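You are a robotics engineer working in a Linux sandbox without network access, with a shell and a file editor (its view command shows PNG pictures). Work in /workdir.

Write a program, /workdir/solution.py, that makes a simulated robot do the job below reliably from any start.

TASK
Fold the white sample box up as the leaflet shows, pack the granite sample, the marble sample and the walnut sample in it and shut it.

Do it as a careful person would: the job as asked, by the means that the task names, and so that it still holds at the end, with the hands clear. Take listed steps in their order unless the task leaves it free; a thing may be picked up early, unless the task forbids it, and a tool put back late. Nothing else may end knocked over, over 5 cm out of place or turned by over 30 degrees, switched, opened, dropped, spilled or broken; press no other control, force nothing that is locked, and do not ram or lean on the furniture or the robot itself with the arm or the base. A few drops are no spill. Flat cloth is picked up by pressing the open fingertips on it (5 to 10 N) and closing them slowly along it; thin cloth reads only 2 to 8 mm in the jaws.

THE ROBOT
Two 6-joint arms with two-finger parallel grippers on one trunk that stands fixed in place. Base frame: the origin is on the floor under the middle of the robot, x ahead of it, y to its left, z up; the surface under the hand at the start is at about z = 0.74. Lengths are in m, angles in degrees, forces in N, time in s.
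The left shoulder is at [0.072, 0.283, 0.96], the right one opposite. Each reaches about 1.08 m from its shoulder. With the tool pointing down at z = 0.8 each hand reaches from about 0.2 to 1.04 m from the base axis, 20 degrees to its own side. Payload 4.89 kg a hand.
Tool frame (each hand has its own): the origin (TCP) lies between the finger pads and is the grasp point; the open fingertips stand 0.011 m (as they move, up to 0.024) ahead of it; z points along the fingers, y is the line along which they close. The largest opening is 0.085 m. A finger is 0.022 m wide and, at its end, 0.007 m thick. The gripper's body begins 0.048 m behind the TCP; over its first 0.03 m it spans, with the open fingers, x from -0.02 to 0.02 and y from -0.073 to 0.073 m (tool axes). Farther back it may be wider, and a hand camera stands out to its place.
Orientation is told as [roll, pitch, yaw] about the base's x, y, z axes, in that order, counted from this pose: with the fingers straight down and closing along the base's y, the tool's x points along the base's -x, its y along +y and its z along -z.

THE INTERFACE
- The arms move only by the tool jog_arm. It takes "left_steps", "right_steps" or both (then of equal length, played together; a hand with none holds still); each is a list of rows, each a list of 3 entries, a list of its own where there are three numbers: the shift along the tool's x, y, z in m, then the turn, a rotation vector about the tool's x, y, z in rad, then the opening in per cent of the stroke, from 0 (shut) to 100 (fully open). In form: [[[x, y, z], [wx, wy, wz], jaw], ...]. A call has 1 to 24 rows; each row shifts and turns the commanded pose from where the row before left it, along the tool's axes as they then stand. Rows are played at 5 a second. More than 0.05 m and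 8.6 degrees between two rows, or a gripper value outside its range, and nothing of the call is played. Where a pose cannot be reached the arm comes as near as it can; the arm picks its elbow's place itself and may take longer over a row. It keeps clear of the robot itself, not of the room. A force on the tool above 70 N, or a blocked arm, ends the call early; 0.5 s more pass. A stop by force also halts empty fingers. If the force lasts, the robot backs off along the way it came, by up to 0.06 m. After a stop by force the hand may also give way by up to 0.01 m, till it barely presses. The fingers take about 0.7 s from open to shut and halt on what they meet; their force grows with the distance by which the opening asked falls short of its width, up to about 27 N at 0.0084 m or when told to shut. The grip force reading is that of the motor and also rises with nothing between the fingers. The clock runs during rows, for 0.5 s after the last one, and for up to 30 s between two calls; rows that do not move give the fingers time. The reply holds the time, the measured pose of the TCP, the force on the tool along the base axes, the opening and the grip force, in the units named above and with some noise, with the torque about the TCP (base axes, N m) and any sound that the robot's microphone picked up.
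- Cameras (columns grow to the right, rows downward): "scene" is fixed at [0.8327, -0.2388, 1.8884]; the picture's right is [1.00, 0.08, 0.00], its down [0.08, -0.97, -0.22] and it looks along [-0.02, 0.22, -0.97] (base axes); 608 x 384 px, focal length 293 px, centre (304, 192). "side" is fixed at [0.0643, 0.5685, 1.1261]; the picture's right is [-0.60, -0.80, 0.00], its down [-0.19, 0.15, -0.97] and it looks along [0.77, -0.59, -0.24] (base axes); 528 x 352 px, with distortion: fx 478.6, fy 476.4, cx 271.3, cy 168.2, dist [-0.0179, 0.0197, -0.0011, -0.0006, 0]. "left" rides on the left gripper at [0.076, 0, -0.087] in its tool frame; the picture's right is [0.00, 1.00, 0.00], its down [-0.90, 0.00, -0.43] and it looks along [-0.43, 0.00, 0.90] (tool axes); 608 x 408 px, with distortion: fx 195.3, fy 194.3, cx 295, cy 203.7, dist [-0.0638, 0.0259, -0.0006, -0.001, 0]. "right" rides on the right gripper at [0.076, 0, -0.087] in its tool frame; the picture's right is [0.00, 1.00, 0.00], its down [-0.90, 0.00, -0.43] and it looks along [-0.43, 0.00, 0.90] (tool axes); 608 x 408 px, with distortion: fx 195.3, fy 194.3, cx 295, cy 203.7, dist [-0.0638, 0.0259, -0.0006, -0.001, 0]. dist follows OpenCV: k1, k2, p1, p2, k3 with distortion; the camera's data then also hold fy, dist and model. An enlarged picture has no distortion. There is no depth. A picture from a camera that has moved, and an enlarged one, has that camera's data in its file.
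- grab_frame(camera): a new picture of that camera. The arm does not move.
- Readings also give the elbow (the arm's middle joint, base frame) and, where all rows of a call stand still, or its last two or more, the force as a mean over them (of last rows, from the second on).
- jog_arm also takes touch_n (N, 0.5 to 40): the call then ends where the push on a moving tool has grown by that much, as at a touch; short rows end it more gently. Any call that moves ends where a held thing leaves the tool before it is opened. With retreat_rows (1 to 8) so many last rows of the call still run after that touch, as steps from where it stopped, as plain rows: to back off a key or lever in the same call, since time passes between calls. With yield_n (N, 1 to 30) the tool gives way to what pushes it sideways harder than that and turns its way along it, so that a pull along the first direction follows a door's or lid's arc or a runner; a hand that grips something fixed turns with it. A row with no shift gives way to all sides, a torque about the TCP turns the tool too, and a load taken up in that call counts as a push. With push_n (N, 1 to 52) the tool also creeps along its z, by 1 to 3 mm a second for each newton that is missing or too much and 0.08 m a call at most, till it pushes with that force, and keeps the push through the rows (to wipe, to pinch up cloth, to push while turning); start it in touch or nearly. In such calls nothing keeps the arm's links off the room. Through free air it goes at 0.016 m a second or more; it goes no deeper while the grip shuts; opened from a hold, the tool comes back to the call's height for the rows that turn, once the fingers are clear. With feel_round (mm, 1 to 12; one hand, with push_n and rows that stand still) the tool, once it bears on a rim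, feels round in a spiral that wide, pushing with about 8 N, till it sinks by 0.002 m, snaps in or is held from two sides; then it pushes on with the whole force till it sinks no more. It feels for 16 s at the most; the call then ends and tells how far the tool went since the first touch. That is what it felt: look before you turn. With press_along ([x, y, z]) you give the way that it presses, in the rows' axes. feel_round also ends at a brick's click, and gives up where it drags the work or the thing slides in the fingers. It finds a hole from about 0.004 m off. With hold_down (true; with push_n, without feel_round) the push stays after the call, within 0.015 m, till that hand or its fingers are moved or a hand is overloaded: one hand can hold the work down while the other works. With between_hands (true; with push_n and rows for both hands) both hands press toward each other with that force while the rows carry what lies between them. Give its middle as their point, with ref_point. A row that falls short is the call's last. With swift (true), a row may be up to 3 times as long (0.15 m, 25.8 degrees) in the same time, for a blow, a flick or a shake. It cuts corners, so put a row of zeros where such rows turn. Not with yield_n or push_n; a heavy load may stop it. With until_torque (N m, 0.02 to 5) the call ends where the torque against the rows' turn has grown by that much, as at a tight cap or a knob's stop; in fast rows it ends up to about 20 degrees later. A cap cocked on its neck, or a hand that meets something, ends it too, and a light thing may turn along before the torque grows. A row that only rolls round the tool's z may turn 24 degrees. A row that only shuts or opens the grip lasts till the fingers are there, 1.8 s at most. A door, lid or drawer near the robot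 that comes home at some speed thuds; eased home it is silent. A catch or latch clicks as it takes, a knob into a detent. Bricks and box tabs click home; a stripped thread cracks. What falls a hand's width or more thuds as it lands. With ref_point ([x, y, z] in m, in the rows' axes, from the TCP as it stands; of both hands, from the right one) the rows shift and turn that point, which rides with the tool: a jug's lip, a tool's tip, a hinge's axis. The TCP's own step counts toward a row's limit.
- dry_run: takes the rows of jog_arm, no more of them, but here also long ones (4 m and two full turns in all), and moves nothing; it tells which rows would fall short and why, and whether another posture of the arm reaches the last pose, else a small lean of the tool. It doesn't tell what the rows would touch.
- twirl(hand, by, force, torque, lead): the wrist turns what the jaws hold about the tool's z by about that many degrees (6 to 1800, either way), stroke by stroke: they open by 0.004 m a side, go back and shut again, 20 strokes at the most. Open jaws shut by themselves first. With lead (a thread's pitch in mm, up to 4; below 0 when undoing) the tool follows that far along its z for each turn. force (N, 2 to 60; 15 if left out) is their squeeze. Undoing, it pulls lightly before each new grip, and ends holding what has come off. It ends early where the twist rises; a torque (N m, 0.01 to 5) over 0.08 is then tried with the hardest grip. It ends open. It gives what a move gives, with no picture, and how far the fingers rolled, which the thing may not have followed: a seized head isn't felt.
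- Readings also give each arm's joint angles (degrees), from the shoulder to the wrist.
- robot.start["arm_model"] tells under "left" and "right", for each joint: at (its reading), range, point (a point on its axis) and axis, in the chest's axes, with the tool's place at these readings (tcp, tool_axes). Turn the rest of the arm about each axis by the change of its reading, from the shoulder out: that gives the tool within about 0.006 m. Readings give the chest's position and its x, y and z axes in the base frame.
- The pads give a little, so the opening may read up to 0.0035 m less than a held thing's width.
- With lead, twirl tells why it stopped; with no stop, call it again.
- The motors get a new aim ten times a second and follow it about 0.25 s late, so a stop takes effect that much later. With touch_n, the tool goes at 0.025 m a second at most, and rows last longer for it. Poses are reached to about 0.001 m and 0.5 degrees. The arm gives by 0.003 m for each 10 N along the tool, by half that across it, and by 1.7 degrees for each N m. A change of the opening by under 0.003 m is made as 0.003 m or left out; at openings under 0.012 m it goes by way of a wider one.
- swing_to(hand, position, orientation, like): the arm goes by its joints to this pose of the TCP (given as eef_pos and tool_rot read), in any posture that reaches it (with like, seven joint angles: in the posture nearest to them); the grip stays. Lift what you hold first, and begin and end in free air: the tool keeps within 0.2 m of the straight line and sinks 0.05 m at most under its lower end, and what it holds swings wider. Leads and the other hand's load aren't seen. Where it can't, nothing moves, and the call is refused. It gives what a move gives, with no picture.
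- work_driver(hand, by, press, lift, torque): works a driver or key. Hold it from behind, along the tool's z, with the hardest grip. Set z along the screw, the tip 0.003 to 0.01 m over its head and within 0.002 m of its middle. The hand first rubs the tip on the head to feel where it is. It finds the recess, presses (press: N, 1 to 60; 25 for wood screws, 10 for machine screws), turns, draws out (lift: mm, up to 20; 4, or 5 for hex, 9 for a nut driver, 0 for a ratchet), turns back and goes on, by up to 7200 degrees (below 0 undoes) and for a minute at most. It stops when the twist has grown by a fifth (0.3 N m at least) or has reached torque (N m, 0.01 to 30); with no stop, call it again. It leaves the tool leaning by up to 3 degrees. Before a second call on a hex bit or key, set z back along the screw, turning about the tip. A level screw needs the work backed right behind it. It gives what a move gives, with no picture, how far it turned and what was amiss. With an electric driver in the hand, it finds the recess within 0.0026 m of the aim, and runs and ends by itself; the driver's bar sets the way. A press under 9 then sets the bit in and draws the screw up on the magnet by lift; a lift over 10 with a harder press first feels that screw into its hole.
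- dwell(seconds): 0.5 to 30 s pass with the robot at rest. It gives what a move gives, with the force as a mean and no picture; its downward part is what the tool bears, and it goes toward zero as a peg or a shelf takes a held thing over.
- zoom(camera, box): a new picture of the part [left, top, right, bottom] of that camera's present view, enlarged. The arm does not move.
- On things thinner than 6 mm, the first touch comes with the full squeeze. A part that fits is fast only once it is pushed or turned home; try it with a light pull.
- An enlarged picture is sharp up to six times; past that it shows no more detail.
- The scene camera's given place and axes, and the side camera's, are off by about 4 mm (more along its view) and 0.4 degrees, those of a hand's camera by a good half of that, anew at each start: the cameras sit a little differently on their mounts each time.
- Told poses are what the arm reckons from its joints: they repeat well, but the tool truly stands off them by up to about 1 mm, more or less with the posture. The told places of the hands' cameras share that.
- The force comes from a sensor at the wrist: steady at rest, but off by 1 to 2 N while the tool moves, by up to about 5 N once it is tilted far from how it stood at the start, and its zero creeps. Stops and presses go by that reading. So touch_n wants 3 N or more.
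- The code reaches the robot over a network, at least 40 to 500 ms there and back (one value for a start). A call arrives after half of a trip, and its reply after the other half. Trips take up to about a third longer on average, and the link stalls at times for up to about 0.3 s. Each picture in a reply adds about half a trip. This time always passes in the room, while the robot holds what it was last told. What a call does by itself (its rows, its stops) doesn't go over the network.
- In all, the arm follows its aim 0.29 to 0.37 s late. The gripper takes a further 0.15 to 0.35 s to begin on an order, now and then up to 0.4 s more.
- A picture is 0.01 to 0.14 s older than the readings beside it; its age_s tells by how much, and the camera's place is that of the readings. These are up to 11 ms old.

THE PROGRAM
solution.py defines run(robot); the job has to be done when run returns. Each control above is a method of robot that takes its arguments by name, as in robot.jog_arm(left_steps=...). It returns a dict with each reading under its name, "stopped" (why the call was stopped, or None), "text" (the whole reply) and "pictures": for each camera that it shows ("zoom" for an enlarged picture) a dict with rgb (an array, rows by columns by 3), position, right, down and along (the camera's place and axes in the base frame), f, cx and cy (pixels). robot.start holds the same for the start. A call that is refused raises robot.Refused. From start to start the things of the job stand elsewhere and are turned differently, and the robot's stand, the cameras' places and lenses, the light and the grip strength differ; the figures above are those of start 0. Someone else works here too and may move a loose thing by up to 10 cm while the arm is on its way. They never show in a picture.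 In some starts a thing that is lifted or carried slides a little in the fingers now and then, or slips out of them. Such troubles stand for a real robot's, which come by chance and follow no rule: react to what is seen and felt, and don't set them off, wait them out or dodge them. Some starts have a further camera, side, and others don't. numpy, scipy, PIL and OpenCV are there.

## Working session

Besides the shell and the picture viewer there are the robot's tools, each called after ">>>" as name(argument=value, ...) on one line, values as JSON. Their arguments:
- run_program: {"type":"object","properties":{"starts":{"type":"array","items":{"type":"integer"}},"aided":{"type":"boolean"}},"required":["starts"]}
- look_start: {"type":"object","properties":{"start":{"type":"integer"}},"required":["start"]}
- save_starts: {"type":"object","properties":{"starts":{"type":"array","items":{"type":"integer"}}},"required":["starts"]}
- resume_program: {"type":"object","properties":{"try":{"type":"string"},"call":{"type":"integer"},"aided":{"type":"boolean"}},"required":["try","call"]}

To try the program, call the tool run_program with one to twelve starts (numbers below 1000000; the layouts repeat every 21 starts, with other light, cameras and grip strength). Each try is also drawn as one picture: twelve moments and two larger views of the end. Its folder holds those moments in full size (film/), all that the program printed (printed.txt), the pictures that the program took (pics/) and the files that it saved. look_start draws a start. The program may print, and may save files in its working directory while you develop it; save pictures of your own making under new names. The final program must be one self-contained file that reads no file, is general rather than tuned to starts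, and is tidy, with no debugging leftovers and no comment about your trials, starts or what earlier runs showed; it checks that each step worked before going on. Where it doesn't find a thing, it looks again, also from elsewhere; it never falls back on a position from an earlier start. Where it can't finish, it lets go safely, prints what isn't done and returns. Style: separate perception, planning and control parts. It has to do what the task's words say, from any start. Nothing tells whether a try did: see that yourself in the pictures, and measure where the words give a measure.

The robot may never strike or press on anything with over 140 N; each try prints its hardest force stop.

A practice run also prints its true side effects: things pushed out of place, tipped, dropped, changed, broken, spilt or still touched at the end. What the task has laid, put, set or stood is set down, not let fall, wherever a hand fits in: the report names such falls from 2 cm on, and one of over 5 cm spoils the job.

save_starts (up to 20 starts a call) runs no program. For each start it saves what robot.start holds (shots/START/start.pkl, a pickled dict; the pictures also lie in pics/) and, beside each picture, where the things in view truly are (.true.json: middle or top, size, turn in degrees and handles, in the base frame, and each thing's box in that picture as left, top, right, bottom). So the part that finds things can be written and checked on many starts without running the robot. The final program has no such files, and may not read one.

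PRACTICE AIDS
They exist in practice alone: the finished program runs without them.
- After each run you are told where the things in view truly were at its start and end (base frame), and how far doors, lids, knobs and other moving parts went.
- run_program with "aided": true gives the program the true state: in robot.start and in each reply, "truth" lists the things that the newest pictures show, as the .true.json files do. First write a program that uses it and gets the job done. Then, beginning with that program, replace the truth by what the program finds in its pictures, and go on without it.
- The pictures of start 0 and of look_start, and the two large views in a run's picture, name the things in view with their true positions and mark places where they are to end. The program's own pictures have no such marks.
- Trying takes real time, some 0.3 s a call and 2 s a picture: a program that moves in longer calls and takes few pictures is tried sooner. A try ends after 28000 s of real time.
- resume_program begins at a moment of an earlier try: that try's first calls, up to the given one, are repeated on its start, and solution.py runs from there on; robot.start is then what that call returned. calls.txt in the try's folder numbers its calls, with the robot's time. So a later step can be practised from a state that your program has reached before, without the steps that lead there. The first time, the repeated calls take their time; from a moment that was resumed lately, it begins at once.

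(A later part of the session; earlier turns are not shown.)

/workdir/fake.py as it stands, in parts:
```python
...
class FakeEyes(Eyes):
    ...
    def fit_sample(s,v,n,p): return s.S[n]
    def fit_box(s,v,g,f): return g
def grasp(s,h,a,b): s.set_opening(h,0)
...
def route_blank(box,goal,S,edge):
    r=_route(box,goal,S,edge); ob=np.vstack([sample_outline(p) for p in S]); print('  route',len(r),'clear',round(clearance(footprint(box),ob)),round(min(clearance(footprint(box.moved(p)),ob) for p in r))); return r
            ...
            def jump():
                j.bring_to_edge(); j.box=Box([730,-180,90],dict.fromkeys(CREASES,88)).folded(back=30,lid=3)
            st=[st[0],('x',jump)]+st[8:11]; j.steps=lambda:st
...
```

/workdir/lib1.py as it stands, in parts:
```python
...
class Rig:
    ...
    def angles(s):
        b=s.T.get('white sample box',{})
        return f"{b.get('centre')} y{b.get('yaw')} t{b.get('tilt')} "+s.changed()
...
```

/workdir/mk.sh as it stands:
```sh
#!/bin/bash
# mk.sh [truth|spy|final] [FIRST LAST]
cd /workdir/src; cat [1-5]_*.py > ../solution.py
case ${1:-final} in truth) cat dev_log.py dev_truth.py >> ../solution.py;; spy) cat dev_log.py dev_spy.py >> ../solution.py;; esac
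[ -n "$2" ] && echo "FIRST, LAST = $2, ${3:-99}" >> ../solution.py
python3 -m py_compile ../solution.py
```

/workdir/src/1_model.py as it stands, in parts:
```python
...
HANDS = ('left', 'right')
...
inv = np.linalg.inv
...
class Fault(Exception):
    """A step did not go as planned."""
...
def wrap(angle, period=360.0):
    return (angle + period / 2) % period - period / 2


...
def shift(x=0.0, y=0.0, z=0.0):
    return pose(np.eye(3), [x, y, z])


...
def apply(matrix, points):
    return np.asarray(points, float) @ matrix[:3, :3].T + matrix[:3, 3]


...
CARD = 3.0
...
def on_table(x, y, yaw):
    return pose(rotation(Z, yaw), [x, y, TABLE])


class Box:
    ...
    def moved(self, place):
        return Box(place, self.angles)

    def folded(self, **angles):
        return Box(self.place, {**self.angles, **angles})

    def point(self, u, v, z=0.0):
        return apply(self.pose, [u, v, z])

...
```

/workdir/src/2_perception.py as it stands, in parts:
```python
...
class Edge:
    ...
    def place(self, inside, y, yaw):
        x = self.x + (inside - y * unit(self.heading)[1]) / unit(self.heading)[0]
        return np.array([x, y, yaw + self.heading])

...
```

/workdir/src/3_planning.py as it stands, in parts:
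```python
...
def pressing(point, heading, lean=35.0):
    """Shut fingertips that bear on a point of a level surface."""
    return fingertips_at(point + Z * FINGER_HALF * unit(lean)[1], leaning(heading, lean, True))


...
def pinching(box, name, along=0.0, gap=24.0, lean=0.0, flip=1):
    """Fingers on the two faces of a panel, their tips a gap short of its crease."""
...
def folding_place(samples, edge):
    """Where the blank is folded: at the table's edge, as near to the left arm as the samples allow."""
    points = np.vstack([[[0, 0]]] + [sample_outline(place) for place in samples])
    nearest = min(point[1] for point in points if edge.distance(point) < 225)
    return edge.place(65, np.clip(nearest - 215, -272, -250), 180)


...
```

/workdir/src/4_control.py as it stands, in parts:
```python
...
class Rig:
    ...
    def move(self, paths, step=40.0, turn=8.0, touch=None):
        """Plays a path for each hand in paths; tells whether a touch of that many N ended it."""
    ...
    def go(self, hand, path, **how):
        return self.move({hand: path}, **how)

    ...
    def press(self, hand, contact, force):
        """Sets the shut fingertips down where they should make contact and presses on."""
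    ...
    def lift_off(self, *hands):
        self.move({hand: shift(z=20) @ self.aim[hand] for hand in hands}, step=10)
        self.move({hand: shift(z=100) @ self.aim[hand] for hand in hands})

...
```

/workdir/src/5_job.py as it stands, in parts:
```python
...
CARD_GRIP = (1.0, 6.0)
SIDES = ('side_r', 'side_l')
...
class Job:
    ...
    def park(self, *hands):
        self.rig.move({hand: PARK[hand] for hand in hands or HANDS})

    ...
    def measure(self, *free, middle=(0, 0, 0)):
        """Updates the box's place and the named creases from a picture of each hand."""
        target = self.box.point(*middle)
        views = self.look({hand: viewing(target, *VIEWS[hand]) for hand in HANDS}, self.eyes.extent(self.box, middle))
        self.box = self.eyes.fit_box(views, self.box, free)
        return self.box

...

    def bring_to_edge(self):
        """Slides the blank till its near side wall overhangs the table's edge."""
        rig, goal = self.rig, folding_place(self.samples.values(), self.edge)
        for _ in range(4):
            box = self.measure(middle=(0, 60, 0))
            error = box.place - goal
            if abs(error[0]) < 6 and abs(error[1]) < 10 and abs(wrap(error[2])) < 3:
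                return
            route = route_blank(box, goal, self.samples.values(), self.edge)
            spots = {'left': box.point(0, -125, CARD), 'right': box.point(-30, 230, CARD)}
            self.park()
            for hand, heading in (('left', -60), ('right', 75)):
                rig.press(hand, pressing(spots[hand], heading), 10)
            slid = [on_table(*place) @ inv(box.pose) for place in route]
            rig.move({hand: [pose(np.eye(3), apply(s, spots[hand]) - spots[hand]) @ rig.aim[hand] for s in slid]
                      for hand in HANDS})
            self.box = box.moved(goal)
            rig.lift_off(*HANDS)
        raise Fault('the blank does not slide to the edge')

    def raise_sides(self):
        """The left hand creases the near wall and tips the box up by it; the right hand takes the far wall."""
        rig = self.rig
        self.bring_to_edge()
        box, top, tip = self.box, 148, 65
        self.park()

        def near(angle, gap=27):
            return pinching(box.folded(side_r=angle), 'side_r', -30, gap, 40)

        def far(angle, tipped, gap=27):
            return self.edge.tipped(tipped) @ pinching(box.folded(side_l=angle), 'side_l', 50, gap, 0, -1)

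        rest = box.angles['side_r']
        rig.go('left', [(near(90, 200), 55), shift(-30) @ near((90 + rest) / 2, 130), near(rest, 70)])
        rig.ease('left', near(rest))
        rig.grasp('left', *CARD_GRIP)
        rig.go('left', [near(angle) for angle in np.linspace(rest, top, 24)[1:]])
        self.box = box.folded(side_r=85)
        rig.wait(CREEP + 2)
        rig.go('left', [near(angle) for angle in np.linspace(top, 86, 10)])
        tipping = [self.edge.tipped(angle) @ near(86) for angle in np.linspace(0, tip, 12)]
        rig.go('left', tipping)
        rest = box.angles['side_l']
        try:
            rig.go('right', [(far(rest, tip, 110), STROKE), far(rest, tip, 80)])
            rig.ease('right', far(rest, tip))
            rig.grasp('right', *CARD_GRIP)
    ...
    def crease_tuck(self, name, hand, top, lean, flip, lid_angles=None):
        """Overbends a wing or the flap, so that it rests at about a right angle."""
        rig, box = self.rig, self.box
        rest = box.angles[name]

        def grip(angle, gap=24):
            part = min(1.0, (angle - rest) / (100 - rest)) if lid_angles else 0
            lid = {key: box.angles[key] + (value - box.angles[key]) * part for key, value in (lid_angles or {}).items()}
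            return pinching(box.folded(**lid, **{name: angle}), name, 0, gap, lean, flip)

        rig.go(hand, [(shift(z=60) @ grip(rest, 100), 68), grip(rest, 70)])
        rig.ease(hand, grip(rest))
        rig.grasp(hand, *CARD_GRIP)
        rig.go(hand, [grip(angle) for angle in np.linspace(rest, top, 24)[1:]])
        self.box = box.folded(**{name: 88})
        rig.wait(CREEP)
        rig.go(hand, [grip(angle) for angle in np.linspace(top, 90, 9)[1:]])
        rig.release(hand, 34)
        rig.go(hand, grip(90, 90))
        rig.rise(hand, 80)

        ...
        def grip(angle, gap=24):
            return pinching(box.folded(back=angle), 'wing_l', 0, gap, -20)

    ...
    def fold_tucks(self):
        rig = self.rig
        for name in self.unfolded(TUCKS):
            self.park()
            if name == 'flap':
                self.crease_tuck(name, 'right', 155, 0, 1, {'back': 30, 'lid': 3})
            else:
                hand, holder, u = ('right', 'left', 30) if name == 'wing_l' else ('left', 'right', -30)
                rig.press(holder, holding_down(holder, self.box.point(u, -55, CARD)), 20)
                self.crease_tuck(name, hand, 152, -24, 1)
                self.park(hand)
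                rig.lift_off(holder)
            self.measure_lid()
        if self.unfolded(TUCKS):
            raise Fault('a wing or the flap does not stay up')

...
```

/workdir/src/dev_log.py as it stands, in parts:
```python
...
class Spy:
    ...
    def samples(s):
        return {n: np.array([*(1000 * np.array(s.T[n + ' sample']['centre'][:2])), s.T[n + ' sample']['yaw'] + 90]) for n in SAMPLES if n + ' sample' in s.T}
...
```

```bash
cd /workdir; python3 - <<'EOF'
p='src/5_job.py'; s=open(p).read()
a=s.index("    def bring_to_edge"); b=s.index("    def raise_sides")
s=s[:a]+'''    def drag_blank(self, goal):
        """Drags the blank under two fingertips, a little too far because they slip."""
        rig, box = self.rig, self.box
        error = np.append((goal - box.place)[:2], wrap(goal[2] - box.place[2]))
        route = route_blank(box, goal + error * [0.15, 0.1, 0.3], self.samples.values(), self.edge)
        spots = {'left': box.point(0, -125, CARD), 'right': box.point(-30, 230, CARD)}
        self.park()
        for hand, heading in (('left', -60), ('right', 75)):
            rig.press(hand, pressing(spots[hand], heading), 10)
        motions = [on_table(*place) @ inv(box.pose) for place in route]
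        rig.move({hand: [shift(*(apply(motion, spot) - spot)) @ rig.aim[hand] for motion in motions]
                  for hand, spot in spots.items()})
        self.box = box.moved(goal)
        rig.lift_off(*HANDS)

    def bring_to_edge(self, goal):
        """Gets the blank near enough to its place for the near side wall to overhang the table's edge."""
        for _ in range(5):
            error = self.measure(*SIDES, middle=(0, 60, 0)).place - goal
            if -35 < error[0] < 25 and abs(error[1]) < 35 and abs(wrap(error[2])) < 7:
                return
            self.drag_blank(goal)
        raise Fault('the blank does not slide to the edge')

'''+s[b:]
s=s.replace('''        rig = self.rig
        self.bring_to_edge()
        box, top, tip = self.box, 148, 65
        self.park()

        def near(angle, gap=27):
            return pinching(box.folded(side_r=angle), 'side_r', -30, gap, 40)

        def far(angle, tipped, gap=27):''','''        rig, goal, top, tip = self.rig, folding_place(self.samples.values(), self.edge), 147, 65
        self.bring_to_edge(goal)
        box = self.box
        self.park()

        def near(angle, gap=23):
            return pinching(box.folded(side_r=angle), 'side_r', -30, gap, 40)

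        def far(angle, tipped, gap=15):''')
s=s.replace('''        rig.grasp('left', *CARD_GRIP)
        rig.go('left', [near(angle) for angle in np.linspace(rest, top''','''        rig.grasp('left', *CARD_GRIP)
        box = self.box = box.moved(goal)
        rig.go('left', near(rest), step=5, turn=1)
        rig.go('left', [near(angle) for angle in np.linspace(rest, top''')
s=s.replace("def grip(angle, gap=24):\n            part","def grip(angle, gap=17):\n            part")
s=s.replace("shift(z=60) @ grip(rest, 100), 68), grip(rest, 70)])","shift(z=40) @ grip(rest, 90), 68), grip(rest, 60)])")
s=s.replace("self.crease_tuck(name, 'right', 155, 0, 1, {'back': 30, 'lid': 3})","self.crease_tuck(name, 'left', 151, 20, -1, {'back': 30, 'lid': 3})")
s=s.replace("self.crease_tuck(name, hand, 152, -24, 1)","self.crease_tuck(name, hand, 149, -22, 1)")
s=s.replace("def grip(angle, gap=24):\n            return pinching(box.folded(back","def grip(angle, gap=15):\n            return pinching(box.folded(back")
open(p,'w').write(s)
p='fake.py'; s=open(p).read()
s=s.replace("j.bring_to_edge();","j.bring_to_edge(folding_place(j.samples.values(),j.edge));")
s=s.replace("def fit_box(s,v,g,f): return g","def fit_box(s,v,g,f): return g.moved(g.place+eval(os.environ.get('ERR','0'))) if g.angles['side_r']<1 and g.place[0]<700 else g")
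open(p,'w').write(s)
EOF
python3 fake.py all 9; for e in "[24,-34,6.9]" "[24,34,-6.9]" "[-34,-34,-6.9]" "[-34,34,6.9]"; do ERR=$e python3 fake.py all 14 | grep BAD; done; python3 fake.py ends $(seq 0 19) | tr '\n' ' ' | sed 's/start/\nstart/g' | sed 's/  */ /g' | grep "BAD\|FAULT"; ./mk.sh truth
```

```text
start 9
  route 18 clear 59 65
  slide walnut [931.  78. 243.] [-65.  26.   0.]
  t 790 calls 220 pics 35
```

>>> run_program(starts=[2,7,13], aided=true)

```text
start 2: the program ran to its end; ended at 292 s after 126 calls; force stops 0; side effects: none; picture: runs/035_start2/film.png
truly, at the start (base frame, m): white sample box middle [0.814, -0.198, 0.741], turned -171.0 degrees; granite sample middle [0.692, 0.131, 0.75], turned 146.0 degrees; white sample box inside top [0.815, -0.2, 0.743], turned -171.0 degrees; marble sample middle [0.974, 0.199, 0.75], turned -53.0 degrees; walnut sample middle [0.985, 0.042, 0.75], turned 130.0 degrees; white sample box right side middle [0.698, -0.216, 0.741], turned to 0.0 degrees (shut 90.0, open 0.0); white sample box right back ear middle [0.717, -0.338, 0.741], turned to 0.0 degrees (shut 90.0, open 0.0); white sample box right front ear middle [0.678, -0.093, 0.741], turned to 0.0 degrees (shut 90.0, open 0.0); white sample box right lid wing middle [0.745, -0.456, 0.741], turned to 0.0 degrees (shut 90.0, open 0.0); white sample box back wall middle [0.834, -0.32, 0.741], turned to -0.0 degrees (shut 90.0, open 0.0); white sample box front wall middle [0.795, -0.076, 0.741], turned to -0.0 degrees (shut 90.0, open 0.0); white sample box inner wall middle [0.788, -0.028, 0.741], turned to 0.0 degrees (shut 90.0, open 0.0); white sample box wall top middle [0.792, -0.052, 0.741], turned to 0.0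 degrees (shut 90.0, open 0.0)
truly, at the end (base frame, m): white sample box middle [0.667, -0.252, 0.741], turned -179.0 degrees; granite sample middle [0.692, 0.131, 0.75], turned 146.0 degrees; white sample box inside top [0.667, -0.254, 0.743], turned -179.0 degrees; marble sample middle [0.974, 0.199, 0.75], turned -53.0 degrees; walnut sample middle [0.985, 0.042, 0.75], turned 130.0 degrees; white sample box inner wall middle [0.666, -0.144, 0.789], turned to 71.5 degrees (shut 90.0, open 0.0); white sample box right side middle [0.568, -0.253, 0.763], turned to 82.8 degrees (shut 90.0, open 0.0); white sample box wall top middle [0.666, -0.124, 0.779], turned to 37.0 degrees (shut 90.0, open 0.0); white sample box right front ear middle [0.594, -0.153, 0.766], turned to 86.6 degrees (shut 90.0, open 0.0); white sample box right back ear middle [0.569, -0.376, 0.763], turned to -1.0 degrees (shut 90.0, open 0.0); white sample box front wall middle [0.666, -0.137, 0.759], turned to 52.0 degrees (shut 90.0, open 0.0); white sample box back wall middle [0.668, -0.376, 0.742], turned to 0.0 degrees (shut 90.0, open 0.0); white sample box left side middle [0.765, -0.251, 0.763], turned to 86.5 degrees (shut 90.0, open 0.0); white sample box left back ear middle [0.77, -0.374, 0.763], turned to -9.0 degrees (shut 90.0, open 0.0); white sample box left front ear middle [0.737, -0.152, 0.765], turned to 86.2 degrees (shut 90.0, open 0.0); white sample box lid middle [0.67, -0.494, 0.741], turned to -0.0 degrees (shut 90.0, open 0.0)
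truly, parts that move: white sample box right side turns from 90 (shut) to 0 (open) degrees: 0 at the start, -0.3 to 138.8 on the way, 82.8 at the end; white sample box right back ear turns from 90 (shut) to 0 (open) degrees: 0 at the start, -9.3 to 0 on the way, -1 at the end; white sample box right front ear turns from 90 (shut) to 0 (open) degrees: 0 at the start, -9.3 to 145.6 on the way, 86.6 at the end; white sample box right lid wing turns from 90 (shut) to 0 (open) degrees: 0 at the start, 0 to 0 on the way, 0 at the end; white sample box back wall turns from 90 (shut) to 0 (open) degrees: -0 at the start, -1.1 to 0.6 on the way, 0 at the end; white sample box front wall turns from 90 (shut) to 0 (open) degrees: -0 at the start, -0 to 91.8 on the way, 52 at the end; white sample box inner wall turns from 90 (shut) to 0 (open) degrees: 0 at the start, 0 to 121.7 on the way, 71.5 at the end; white sample box wall top turns from 90 (shut) to 0 (open) degrees: 0 at the start, 0 to 65.9 on the way, 37 at the end

start 7: the program ran to its end; ended at 764 s after 293 calls; force stops 0; side effects: none; picture: runs/035_start7/film.png
truly, at the start (base frame, m): white sample box middle [0.767, -0.224, 0.741], turned 147.0 degrees; granite sample middle [0.731, 0.086, 0.75], turned -41.0 degrees; white sample box inside top [0.766, -0.226, 0.743], turned 147.0 degrees; marble sample middle [1.0, 0.019, 0.75], turned 55.0 degrees; walnut sample middle [0.878, 0.024, 0.75], turned 115.0 degrees; white sample box lid middle [0.637, -0.428, 0.741], turned to 0.0 degrees (shut 90.0, open 0.0); white sample box right lid wing middle [0.543, -0.371, 0.741], turned to 0.0 degrees (shut 90.0, open 0.0); white sample box back wall middle [0.7, -0.328, 0.741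], turned to -0.0 degrees (shut 90.0, open 0.0); white sample box lid flap middle [0.575, -0.523, 0.741], turned to 0.0 degrees (shut 90.0, open 0.0); white sample box right back ear middle [0.601, -0.264, 0.741], turned to 0.0 degrees (shut 90.0, open 0.0); white sample box left lid wing middle [0.727, -0.489, 0.741], turned to 0.0 degrees (shut 90.0, open 0.0); white sample box left back ear middle [0.8, -0.391, 0.741], turned to 0.0 degrees (shut 90.0, open 0.0); white sample box right side middle [0.667, -0.161, 0.741], turned to 0.0 degrees (shut 90.0, open 0.0); white sample box right front ear middle [0.735, -0.055, 0.741], turned to 0.0 degrees (shut 90.0, open 0.0); white sample box left side middle [0.866, -0.288, 0.741], turned to 0.0 degrees (shut 90.0, open 0.0); white sample box inner wall middle [0.86, -0.079, 0.741], turned to 0.0 degrees (shut 90.0, open 0.0)
truly, at the end (base frame, m): white sample box middle [0.73, -0.185, 0.741], turned 90.0 degrees; granite sample middle [0.759, -0.218, 0.753], turned -90.0 degrees; white sample box inside top [0.729, -0.185, 0.743], turned 90.0 degrees; marble sample middle [0.76, -0.151, 0.753], turned 89.0 degrees; walnut sample middle [0.679, -0.187, 0.753], turned 0.0 degrees; white sample box left back ear middle [0.632, -0.257, 0.763], turned to 89.4 degrees (shut 90.0, open 0.0)
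truly, parts that move: white sample box lid turns from 90 (shut) to 0 (open) degrees: 0 at the start, -3.5 to 91.4 on the way, 90.6 at the end; white sample box right lid wing turns from 90 (shut) to 0 (open) degrees: 0 at the start, 0 to 144.5 on the way, 87.3 at the end; white sample box back wall turns from 90 (shut) to 0 (open) degrees: -0 at the start, -1.5 to 90.6 on the way, 87.2 at the end; white sample box lid flap turns from 90 (shut) to 0 (open) degrees: 0 at the start, 0 to 145.7 on the way, 88.3 at the end; white sample box right back ear turns from 90 (shut) to 0 (open) degrees: 0 at the start, -9.9 to 146.2 on the way, 89.3 at the end; white sample box left lid wing turns from 90 (shut) to 0 (open) degrees: 0 at the start, -0.1 to 144.3 on the way, 87.7 at the end; white sample box left back ear turns from 90 (shut) to 0 (open) degrees: 0 at the start, -22.8 to 145.1 on the way, 89.4 at the end; white sample box right side turns from 90 (shut) to 0 (open) degrees: 0 at the start, 0 to 139.1 on the way, 89.2 at the end

start 13: the program ran to its end; ended at 807 s after 301 calls; force stops 0; side effects: none; picture: runs/035_start13/film.png
truly, at the start (base frame, m): white sample box middle [0.813, -0.255, 0.741], turned 158.0 degrees; granite sample middle [0.915, 0.069, 0.75], turned 6.0 degrees; white sample box inside top [0.812, -0.257, 0.743], turned 158.0 degrees; marble sample middle [1.035, -0.047, 0.75], turned -176.0 degrees; walnut sample middle [0.821, 0.056, 0.75], turned -169.0 degrees; white sample box right back ear middle [0.658, -0.324, 0.741], turned to 0.0 degrees (shut 90.0, open 0.0); white sample box right lid wing middle [0.62, -0.441, 0.741], turned to 0.0 degrees (shut 90.0, open 0.0); white sample box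 back wall middle [0.767, -0.369, 0.741], turned to -0.0 degrees (shut 90.0, open 0.0); white sample box lid middle [0.722, -0.479, 0.741], turned to 0.0 degrees (shut 90.0, open 0.0); white sample box right side middle [0.703, -0.211, 0.741], turned to 0.0 degrees (shut 90.0, open 0.0); white sample box right front ear middle [0.751, -0.095, 0.741], turned to 0.0 degrees (shut 90.0, open 0.0); white sample box lid flap middle [0.68, -0.584, 0.741], turned to 0.0 degrees (shut 90.0, open 0.0); white sample box left lid wing middle [0.822, -0.522, 0.741], turned to 0.0 degrees (shut 90.0, open 0.0); white sample box left back ear middle [0.876, -0.413, 0.741], turned to 0.0 degrees (shut 90.0, open 0.0); white sample box left side middle [0.922, -0.299, 0.741], turned to 0.0 degrees (shut 90.0, open 0.0); white sample box inner wall middle [0.878, -0.095, 0.741], turned to 0.0 degrees (shut 90.0, open 0.0)
truly, at the end (base frame, m): white sample box middle [0.732, -0.183, 0.741], turned 91.0 degrees; granite sample middle [0.766, -0.216, 0.753], turned 91.0 degrees; white sample box inside top [0.73, -0.183, 0.743], turned 91.0 degrees; marble sample middle [0.761, -0.15, 0.753], turned -90.0 degrees; walnut sample middle [0.682, -0.184, 0.753], turned -179.0 degrees; white sample box left back ear middle [0.634, -0.256, 0.763], turned to 89.4 degrees (shut 90.0, open 0.0)
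truly, parts that move: white sample box right back ear turns from 90 (shut) to 0 (open) degrees: 0 at the start, -14.7 to 145.8 on the way, 89.3 at the end; white sample box right lid wing turns from 90 (shut) to 0 (open) degrees: 0 at the start, 0 to 145.4 on the way, 87.4 at the end; white sample box back wall turns from 90 (shut) to 0 (open) degrees: -0 at the start, -1.1 to 90.6 on the way, 87 at the end; white sample box lid turns from 90 (shut) to 0 (open) degrees: 0 at the start, -3.3 to 90.7 on the way, 89.5 at the end; white sample box right side turns from 90 (shut) to 0 (open) degrees: 0 at the start, 0 to 141.4 on the way, 89.6 at the end; white sample box right front ear turns from 90 (shut) to 0 (open) degrees: 0 at the start, -14.7 to 145.7 on the way, 89.5 at the end; white sample box lid flap turns from 90 (shut) to 0 (open) degrees: 0 at the start, -0.3 to 145.2 on the way, 88.7 at the end; white sample box left lid wing turns from 90 (shut) to 0 (open) degrees: 0 at the start, 0 to 145.5 on the way, 87.7 at the end
```

```bash
cd /workdir; for d in runs/035_*; do echo "#### $d"; grep -v "^==\|^samples" $d/log.txt | cut -c1-170 | sed 's/  */ /g'; done
```

```text
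#### runs/035_start13
blank [ 813. -255. 158.]
 box 7 t=7.0 [ 813. -255. 158.] tilt 0 
 box 22 t=48.0 [ 691. -241. 175.] tilt 0 
 box 37 t=83.5 [ 674. -248. 178.] tilt 0 
 box 61 t=172.9 [ 665. -252. 180.] tilt 0 side_r=84 side_l=87 ear_fl=-11 ear_bl=-11
 box 88 t=255.5 [ 665. -253. 180.7] tilt 0 ear_fr=85 ear_fl=84
 NOTE 110 302.5 heard: click, click
 box 119 t=316.3 [ 667. -253. 180.7] tilt 0 side_r=89 side_l=89 ear_fr=90 ear_fl=90 front=89 rim=81 inner=98
 box 147 t=401.8 [ 667. -253. 180.7] tilt 0 side_l=90 ear_br=85 ear_bl=85
 box 157 t=428.0 [ 729. -183. 90.1] tilt 0 
 box 177 t=487.8 [ 729. -183. 90.4] tilt 0 back=37
 box 198 t=548.1 [ 730. -183. 90.7] tilt 0 wing_l=87
 box 217 t=609.1 [ 731. -184. 90.7] tilt 0 lid=-3 wing_r=87
 box 230 t=653.5 [ 733. -183. 90.8] tilt 0 back=28 lid=6 flap=86
sample granite [915. 69. 96.]
 DRY left hand would fall short: row 1, 2, 3 (row 1: joint 3 at its end (1 is at the shoulder); short by 0.151 m and 30.0 degrees; no clear posture reaches
sample marble [895. 155. -86.]
sample walnut [821. 56. -79.]
 box 283 t=757.3 [ 733. -183. 90.9] tilt 0 
 box 300 t=801.0 [ 732. -183. 90.7] tilt 0 ear_br=89 ear_bl=89 back=87 lid=90 flap=89
#### runs/035_start2
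blank [ 814. -198. 188.9]
 box 7 t=6.8 [ 814. -198. 188.9] tilt 0 
 box 22 t=44.4 [ 671. -250. 181.] tilt 0 
 box 46 t=129.3 [ 665. -251. 180.1] tilt 0 side_r=82 side_l=86 ear_fl=-9 ear_bl=-9
 box 73 t=208.9 [ 666. -252. 180.5] tilt 0 ear_fr=85 ear_fl=84
 box 125 t=292.1 [ 667. -252. 180.7] tilt 0 ear_fr=87 ear_fl=86 front=52 rim=37 inner=72
FAULT the tabs did not click home 125 292.1 ['File "solution.py", line 937, in f', 'File "solution.py", line 697, in roll_front_wall']
left [ 595.2 -149. 1005.6] [ 1.2 -1.5 -0.2] 85.2
right [ 629.8 -295. 986.7] [-0.5 0.3 -0.5] 84.9
[ 667. -252. 180.7] 0 {'granite': array([692., 131., 236.]), 'marble': array([974., 199., 37.]), 'walnut': array([985., 42., 220.])}
#### runs/035_start7
blank [ 767. -224. 147.4]
 box 7 t=7.1 [ 767. -224. 147.4] tilt 0 
 box 23 t=47.5 [ 685. -237. 175.7] tilt 0 
 box 47 t=136.3 [ 666. -251. 179.9] tilt 0 side_r=82 side_l=87 ear_fl=-10 ear_bl=-10
 box 74 t=220.8 [ 666. -252. 180.1] tilt 0 ear_fr=85 ear_fl=85
 NOTE 105 279.6 heard: click, click
 box 114 t=292.2 [ 668. -252. 180.1] tilt 0 side_r=89 side_l=89 ear_fr=90 ear_fl=90 front=89 rim=79 inner=100
 box 141 t=376.1 [ 668. -252. 179.9] tilt 0 side_l=90 ear_br=86 ear_bl=86
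 box 151 t=401.9 [ 728. -183. 90.3] tilt 0 lid=-2
 box 170 t=457.1 [ 729. -182. 90.7] tilt 0 back=36
 box 191 t=516.1 [ 729. -182. 90.7] tilt 0 wing_l=86
 box 211 t=575.4 [ 731. -183. 90.1] tilt 0 wing_r=86
 box 224 t=618.8 [ 731. -185. 90.] tilt 0 back=29 lid=5 flap=87
sample granite [731. 86. 49.]
 DRY left hand would fall short: row 1, 2, 3 (row 1: joint 3 at its end (1 is at the shoulder); short by 0.021 m and 1.0 degrees; no clear posture reaches 
sample marble [944. 127. 145.]
sample walnut [878. 24. 205.]
 box 275 t=715.9 [ 731. -185. 90.2] tilt 0 
 box 292 t=759.0 [ 730. -185. 90.] tilt 0 ear_br=89 ear_bl=89 back=87 lid=91 wing_l=88
```

```bash
cd /workdir; ls; wc -l src/*; cat mk.sh; cat src/1_model.py
```

```text
__pycache__
box.py
e1.py
e2.py
fake.py
geo.py
kin.py
last.sh
lib0.py
lib1.py
mk.sh
mont.py
off.py
pics
rep.sh
runs
shots
solution.py
src
st.py
start0
t2.py
t_lid.py
  139 src/1_model.py
   52 src/2_perception.py
  181 src/3_planning.py
  148 src/4_control.py
  361 src/5_job.py
    9 src/dev_e.py
   59 src/dev_log.py
   25 src/dev_truth.py
  974 total
#!/bin/bash
# mk.sh [truth|spy|final] [FIRST LAST]
cd /workdir/src; cat [1-5]_*.py > ../solution.py
case ${1:-final} in truth) cat dev_log.py dev_truth.py >> ../solution.py;; spy) cat dev_log.py dev_spy.py >> ../solution.py;; esac
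[ -n "$2" ] && echo "FIRST, LAST = $2, ${3:-99}" >> ../solution.py
python3 -m py_compile ../solution.py
"""Fold a mailer box from its flat blank, pack three samples in it and shut it.

Lengths are in mm and angles in degrees; only Rig and View deal in the robot's metres.
A pose is a 4 x 4 matrix. The box frame lies under the middle of the box's floor,
with u across the blank, v toward the lid and z up.
"""
import re

import cv2
import numpy as np
from scipy import ndimage
from scipy.spatial.transform import Rotation

HANDS = ('left', 'right')
X, Y, Z = np.eye(3)
inv = np.linalg.inv
norm = np.linalg.norm


class Fault(Exception):
    """A step did not go as planned."""


# ======================================================================================
# Geometry and what is known about the things
# ======================================================================================

def unit(angle):
    return np.array([np.cos(np.radians(angle)), np.sin(np.radians(angle))])


def level(angle):
    return np.append(unit(angle), 0.0)


def bearing(vector):
    return np.degrees(np.arctan2(vector[1], vector[0]))


def wrap(angle, period=360.0):
    return (angle + period / 2) % period - period / 2


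def rotation(axis, angle):
    return Rotation.from_rotvec(np.asarray(axis) / norm(axis) * np.radians(angle)).as_matrix()


def axes(z, x):
    """The orientation with this z axis whose x axis lies nearest to x."""
    z = np.asarray(z, float) / norm(z)
    x = np.asarray(x, float) - z * np.dot(x, z)
    x /= norm(x)
    return np.stack([x, np.cross(z, x), z], 1)


def pose(orientation, position):
    matrix = np.eye(4)
    matrix[:3, :3], matrix[:3, 3] = orientation, position
    return matrix


def shift(x=0.0, y=0.0, z=0.0):
    return pose(np.eye(3), [x, y, z])


def turn_about(point, axis, angle):
    turn = rotation(axis, angle)
    return pose(turn, point - turn @ point)


def apply(matrix, points):
    return np.asarray(points, float) @ matrix[:3, :3].T + matrix[:3, 3]


TABLE = 740.0
CARD = 3.0
WALL, RIM, INNER, LID = 43.1, 6.8, 41.0, 193.0
HALF_U, HALF_V, EAR_V = 96.5, 101.6, 98.0
SAMPLE = np.array([90.0, 45.0, 20.0])
SAMPLES = ('granite', 'marble', 'walnut')

# panel: (the panel it hangs on, a point of the crease, the way it points when flat)
CREASES = {
    'side_r': ('floor', (HALF_U, 0), (1, 0)),
    'side_l': ('floor', (-HALF_U, 0), (-1, 0)),
    'ear_fr': ('side_r', (119, -EAR_V), (0, -1)),
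    'ear_fl': ('side_l', (-119, -EAR_V), (0, -1)),
    'ear_br': ('side_r', (119, EAR_V), (0, 1)),
    'ear_bl': ('side_l', (-119, EAR_V), (0, 1)),
    'front': ('floor', (0, -HALF_V), (0, -1)),
    'rim': ('front', (0, -HALF_V - WALL), (0, -1)),
    'inner': ('rim', (0, -HALF_V - WALL - RIM), (0, -1)),
    'back': ('floor', (0, HALF_V), (0, 1)),
    'lid': ('back', (0, HALF_V + WALL), (0, 1)),
    'wing_r': ('lid', (92, 241), (1, 0)),
    'wing_l': ('lid', (-92, 241), (-1, 0)),
    'flap': ('lid', (0, HALF_V + WALL + LID), (0, 1)),
}


def on_table(x, y, yaw):
    return pose(rotation(Z, yaw), [x, y, TABLE])


class Box:
    """The box's place on the table (x, y, yaw) and the angles of its creases."""

    def __init__(self, place, angles=None):
        self.place = np.array(place, float)
        self.angles = {**dict.fromkeys(CREASES, 0.0), **(angles or {})}
        self.pose = on_table(*self.place)

    def moved(self, place):
        return Box(place, self.angles)

    def folded(self, **angles):
        return Box(self.place, {**self.angles, **angles})

    def point(self, u, v, z=0.0):
        return apply(self.pose, [u, v, z])

    def panel(self, name):
        """The pose that takes a panel's points from the flat blank to where they are now."""
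        if name == 'floor':
            return self.pose
        parent, point, way = CREASES[name]
        crease = turn_about(np.append(point, CARD / 2), (way[1], -way[0], 0), self.angles[name])
        return self.panel(parent) @ crease


def sample_outline(place, spacing=8.0):
    """Points round the foot of a sample that lies at (x, y, yaw of its length)."""
    a, b = SAMPLE[:2] / 2
    corners = np.array([[a, b], [-a, b], [-a, -b], [a, -b], [a, b]])
    rim = np.vstack([np.linspace(p, q, int(norm(q - p) / spacing), endpoint=False)
                     for p, q in zip(corners, corners[1:])])
    return rim @ rotation(Z, place[2])[:2, :2].T + place[:2]
```

```bash
cd /workdir; cat src/2_perception.py; cat src/3_planning.py
```

```text
OUTLINES = {n: np.array([[a, c], [b, c], [b, d], [a, d]], float) for n, (a, b, c, d) in {
 'floor':(-96.5,96.5,-101.6,101.6),'side_r':(96.5,139.6,-99,99),'side_l':(-139.6,-96.5,-99,99),'ear_fr':(100,138,-154,-98),'ear_fl':(-138,-100,-154,-98),'ear_br':(100,138,98,148.5),'ear_bl':(-138,-100,98,148.5),'front':(-98,98,-144.6,-101.6),'rim':(-96,96,-151.4,-144.6),'inner':(-94,94,-192.5,-151.4),'back':(-97,97,101.6,144.7),'lid':(-92,92,144.7,337.7),'wing_r':(92,127.5,155,325),'wing_l':(-127.5,-92,155,325),'flap':(-85,85,337.7,372)}.items()}


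class Edge:
    """The table's near edge: x where it crosses y = 0, and the heading that leads on to the table."""

    def __init__(self, x, heading):
        self.x, self.heading = x, heading

    def distance(self, point):
        return (point[:2] - [self.x, 0]) @ unit(self.heading)

    def place(self, inside, y, yaw):
        x = self.x + (inside - y * unit(self.heading)[1]) / unit(self.heading)[0]
        return np.array([x, y, yaw + self.heading])

    def tipped(self, angle):
        """The motion of a thing that is tipped over the edge."""
        return turn_about(np.array([self.x, 0, TABLE]), level(self.heading + 90), -angle)


class View:
    def __init__(self, picture, hand):
        self.hand, self.rgb = hand, picture['rgb']
        self.camera = pose(np.stack([picture['right'], picture['down'], picture['along']], 1), 1000 * np.array(picture['position']))
        self.focal = np.array([picture['f'], picture.get('fy', picture['f'])])
        self.centre = np.array([picture['cx'], picture['cy']])
        self.distortion = picture.get('dist')

    def project(self, points, camera=None):
        seen = apply(inv(self.camera if camera is None else camera), points)
        x, y = np.moveaxis(seen[..., :2] / np.maximum(seen[..., 2:], 1), -1, 0)
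        if self.distortion is not None:
            k1, k2, p1, p2, k3 = self.distortion
            r = x * x + y * y
            scale = 1 + r * (k1 + r * (k2 + r * k3))
            x, y = x * scale + 2 * p1 * x * y + p2 * (r + 2 * x * x), y * scale + p1 * (r + 2 * y * y) + 2 * p2 * x * y
        return np.stack([x, y], -1) * self.focal + self.centre


class Eyes:
    def __init__(self, robot):
        self.robot = robot

    def view(self, hand, tool, points=None):
        return View(self.robot.grab_frame(camera=hand)['pictures'][hand], hand)

    def extent(self, box, middle):
        return None


# ======================================================================================
# Planning
# ======================================================================================

PARK = {'left': pose(axes(-Z, -X), [420, 680, 1050]), 'right': pose(axes(-Z, -X), [500, -550, 1050])}
LEFT_ARM_BASE = np.array([60.0, 420.0])
FINGER_HALF = 11.0
# Places in the box for the samples: u, v and the way their length points in the box frame.
PLACES = ((-34, -30, 90), (34, -30, 90), (0, 50, 0))


def fingertips_at(point, orientation, opening=0.0):
    """The tool pose with the middle between the fingertips at a point; they swing on 57 mm links."""
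    ahead = np.sqrt(57.0 ** 2 - (opening / 2 - 5.56) ** 2) - 32.4
    return pose(orientation, point - orientation @ Z * ahead)


def leaning(heading, lean, camera_ahead=False):
    """Fingers pointing down and toward a heading, closing across it."""
    along = level(heading) * unit(lean)[1] - Z * unit(lean)[0]
    return axes(along, level(heading) * (1 if camera_ahead else -1))


def pressing(point, heading, lean=35.0):
    """Shut fingertips that bear on a point of a level surface."""
    return fingertips_at(point + Z * FINGER_HALF * unit(lean)[1], leaning(heading, lean, True))


def holding_down(hand, point):
    return pressing(point, 90 if hand == 'right' else -90)


def viewing(target, heading, lean, distance):
    """A tool pose from which the hand's camera sees a point clear of the fingers."""
    camera = target - distance * leaning(heading, lean + 6)[:, 2]
    orientation = leaning(heading, lean)
    return pose(orientation, camera - orientation @ [76, 0, -87])


def pinching(box, name, along=0.0, gap=24.0, lean=0.0, flip=1):
    """Fingers on the two faces of a panel, their tips a gap short of its crease."""
    _, point, way = CREASES[name]
    out = np.append(way, 0.0)
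    crease = np.abs(np.cross(out, Z))
    tip = np.append(point, CARD / 2) + out * gap + crease * along
    return box.panel(name) @ fingertips_at(tip, axes(-out, flip * crease) @ rotation(Y, lean))


def ear_pinch(box, name, angle, camera, height=0.0):
    """Fingers that reach down on to an ear of a raised side wall."""
    side, point, way = CREASES[name]
    sign = np.sign(point[0])
    out = np.array([-sign * unit(angle)[1], way[1] * unit(angle)[0], 0.0])
    root = apply(inv(box.pose) @ box.panel(side), [sign * (HALF_U + 28), point[1], CARD / 2])
    root[2] = 22 + height
    return box.pose @ fingertips_at(root + 38 * out, axes(-Z, camera * out))


def rolling(box, u, front, bend, tilt, opening=None, reach=30.0, offset=(0, 0)):
    """The left hand's pose and opening while it raises the front wall and rolls it over.

    The outer finger bears on the inner wall, which is bent by bend from the front wall.
    Without a given opening, the other finger stands at the front wall's inside.
    """
    slope = front + bend
    rim = np.array([0, CARD / 2]) + WALL * unit(front) + RIM * unit(front + bend / 2)
    face, down, across = unit(slope - 90), -unit(90 - tilt), unit(180 - tilt)
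    if slope < 90 - tilt:
        contact = rim + INNER * unit(slope) + CARD / 2 * face + 11 * down - 6 * across
    else:
        contact = rim + reach * unit(slope) + CARD / 2 * face - (6 * across if face @ across < 0 else 0)
    if opening is None:
        opening = (CARD / 2 - contact[0]) / unit(tilt)[0]
    middle = contact - opening / 2 * across + offset
    tip = np.array([u, -HALF_V - middle[0], middle[1]])
    return box.pose @ fingertips_at(tip, axes([0, -down[0], down[1]], X), opening), opening


def rocking(box, u, tilt, height):
    """Fingers shut on the doubled front wall, rocked about their tips."""
    tip = np.array([u, -EAR_V, height])
    return box.pose @ fingertips_at(tip, axes([0, unit(tilt)[1], -unit(tilt)[0]], X))


def lid_push(box, back, slope, u=None, off=0.0):
    """A fingertip on the lid's outside: it comes in from the side and stands up as the lid goes over."""
    upright = np.interp(slope, [70, 170], [0, 70])
    trail = np.interp(slope, [35, 75, 110, 170], [0, 30, 35, 0])
    along = [unit(upright)[0] * unit(trail)[0], -unit(trail)[1], unit(upright)[1] * unit(trail)[0]]
    orientation = axes(along, Y) @ rotation(Z, -np.interp(upright, [20, 70], [0, 80]))
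    depth = 4.3 * abs(orientation[2, 1]) + FINGER_HALF * abs(orientation[2, 0]) + off
    if u is None:
        u = np.interp(slope, [120, 165], [-70, 0])
    tip = np.array([u, HALF_V + WALL + 160, -depth])
    return box.folded(back=back, lid=slope - back).panel('lid') @ fingertips_at(tip, orientation)


def straddling(box, slope, opening, tilt):
    """One fingertip on the nearly shut lid, the other reaching over its edge to the flap."""
    contact = np.array([HALF_V, CARD / 2 + WALL]) + (LID - 33) * unit(slope) + CARD / 2 * unit(slope - 90)
    across = unit(slope + tilt)
    tip = np.append(-30, contact + opening / 2 * across)
    return box.pose @ fingertips_at(tip, axes([0, -across[1], across[0]], X), opening), opening


def clearance(outline, points):
    """How far the nearest of some points lies outside a polygon."""
    outline = cv2.convexHull(np.float32(outline))
    return min((-cv2.pointPolygonTest(outline, (float(x), float(y)), True) for x, y in points), default=np.inf)


def footprint(box):
    return np.vstack([apply(box.panel(name), np.c_[corners, np.zeros(len(corners))])[:, :2]
                      for name, corners in OUTLINES.items()])


def folding_place(samples, edge):
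    """Where the blank is folded: at the table's edge, as near to the left arm as the samples allow."""
    points = np.vstack([[[0, 0]]] + [sample_outline(place) for place in samples])
    nearest = min(point[1] for point in points if edge.distance(point) < 225)
    return edge.place(65, np.clip(nearest - 215, -272, -250), 180)


def route_blank(box, goal, samples, edge):
    """Places through which to slide the blank, clear of the samples and safely on the table."""
    obstacles = np.vstack([np.empty((0, 2))] + [sample_outline(place, 15) for place in samples])
    outline = np.c_[apply(inv(box.pose), np.pad(footprint(box), ((0, 0), (0, 1))))[:, :2]]
    start = box.place.copy()
    start[2] = goal[2] + wrap(start[2] - goal[2])
    far = footprint(box)[:, 0].max()

    def cost(route):
        worst = 0.0
        for place in route[1::2]:
            there = on_table(*place)
            corners = apply(there, np.pad(outline, ((0, 0), (0, 1))))[:, :2]
            worst += max(0, 20 - clearance(corners, obstacles)) ** 2
            worst += max(0, corners[:, 0].max() - max(far, 900)) ** 2
            worst += max(0, 45 - edge.distance(apply(there, [0, 85, 0]))) ** 2
        return worst + 0.1 * len(route)

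    def between(a, b):
        count = int(max(norm((b - a)[:2]) / 8, abs(b[2] - a[2]) / 1.5)) + 2
        return list(np.linspace(a, b, count)[1:])

    vias = [start + [dx, dy, 0] for dx in (0, -30) for dy in (-25, -50, -90, -130)]
    return min([between(start, goal)] + [between(start, via) + between(via, goal) for via in vias], key=cost)


def sample_grip(place, heading, lean=15.0):
    """Fingers across the middle of a sample that lies on the table."""
    return fingertips_at(np.array([place[0], place[1], TABLE + 6]), leaning(heading, lean), SAMPLE[1])


def outward(place):
    """The heading along a sample that points away from the left arm's base."""
    radial = bearing(place[:2] - LEFT_ARM_BASE)
    return radial + wrap(place[2] - radial, 180)


def grip_opening(place, obstacles):
    """The opening with which the fingers fit down beside a sample; None where they do not."""
    near = (obstacles - place[:2]) @ rotation(Z, place[2])[:2, :2]
    room = np.abs(near[np.abs(near[:, 0]) < FINGER_HALF + 12, 1]).min(initial=np.inf)
    opening = min(70.0, 2 * (room - 11))
    return opening if opening >= SAMPLE[1] + 8 else None


def slides(place, obstacles, edge):
    """Shifts that bring a sample nearer to the left arm or into the open, shortest first."""
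    inward = bearing(LEFT_ARM_BASE - place[:2])
    start = min(12.0, clearance(sample_outline(place), obstacles) - 2)
    for length in range(40, 320, 30):
        for aside in sorted(range(-90, 91, 10), key=abs):
            goal = place + length * level(inward + aside)
            swept = np.vstack([sample_outline(place), sample_outline(goal)])
            if (clearance(swept, obstacles) >= start and clearance(sample_outline(goal), obstacles) > 25
                    and edge.distance(goal) > 70 and norm(goal[:2] - 70 * unit(outward(goal)) - LEFT_ARM_BASE) < 865):
                yield goal - place
```

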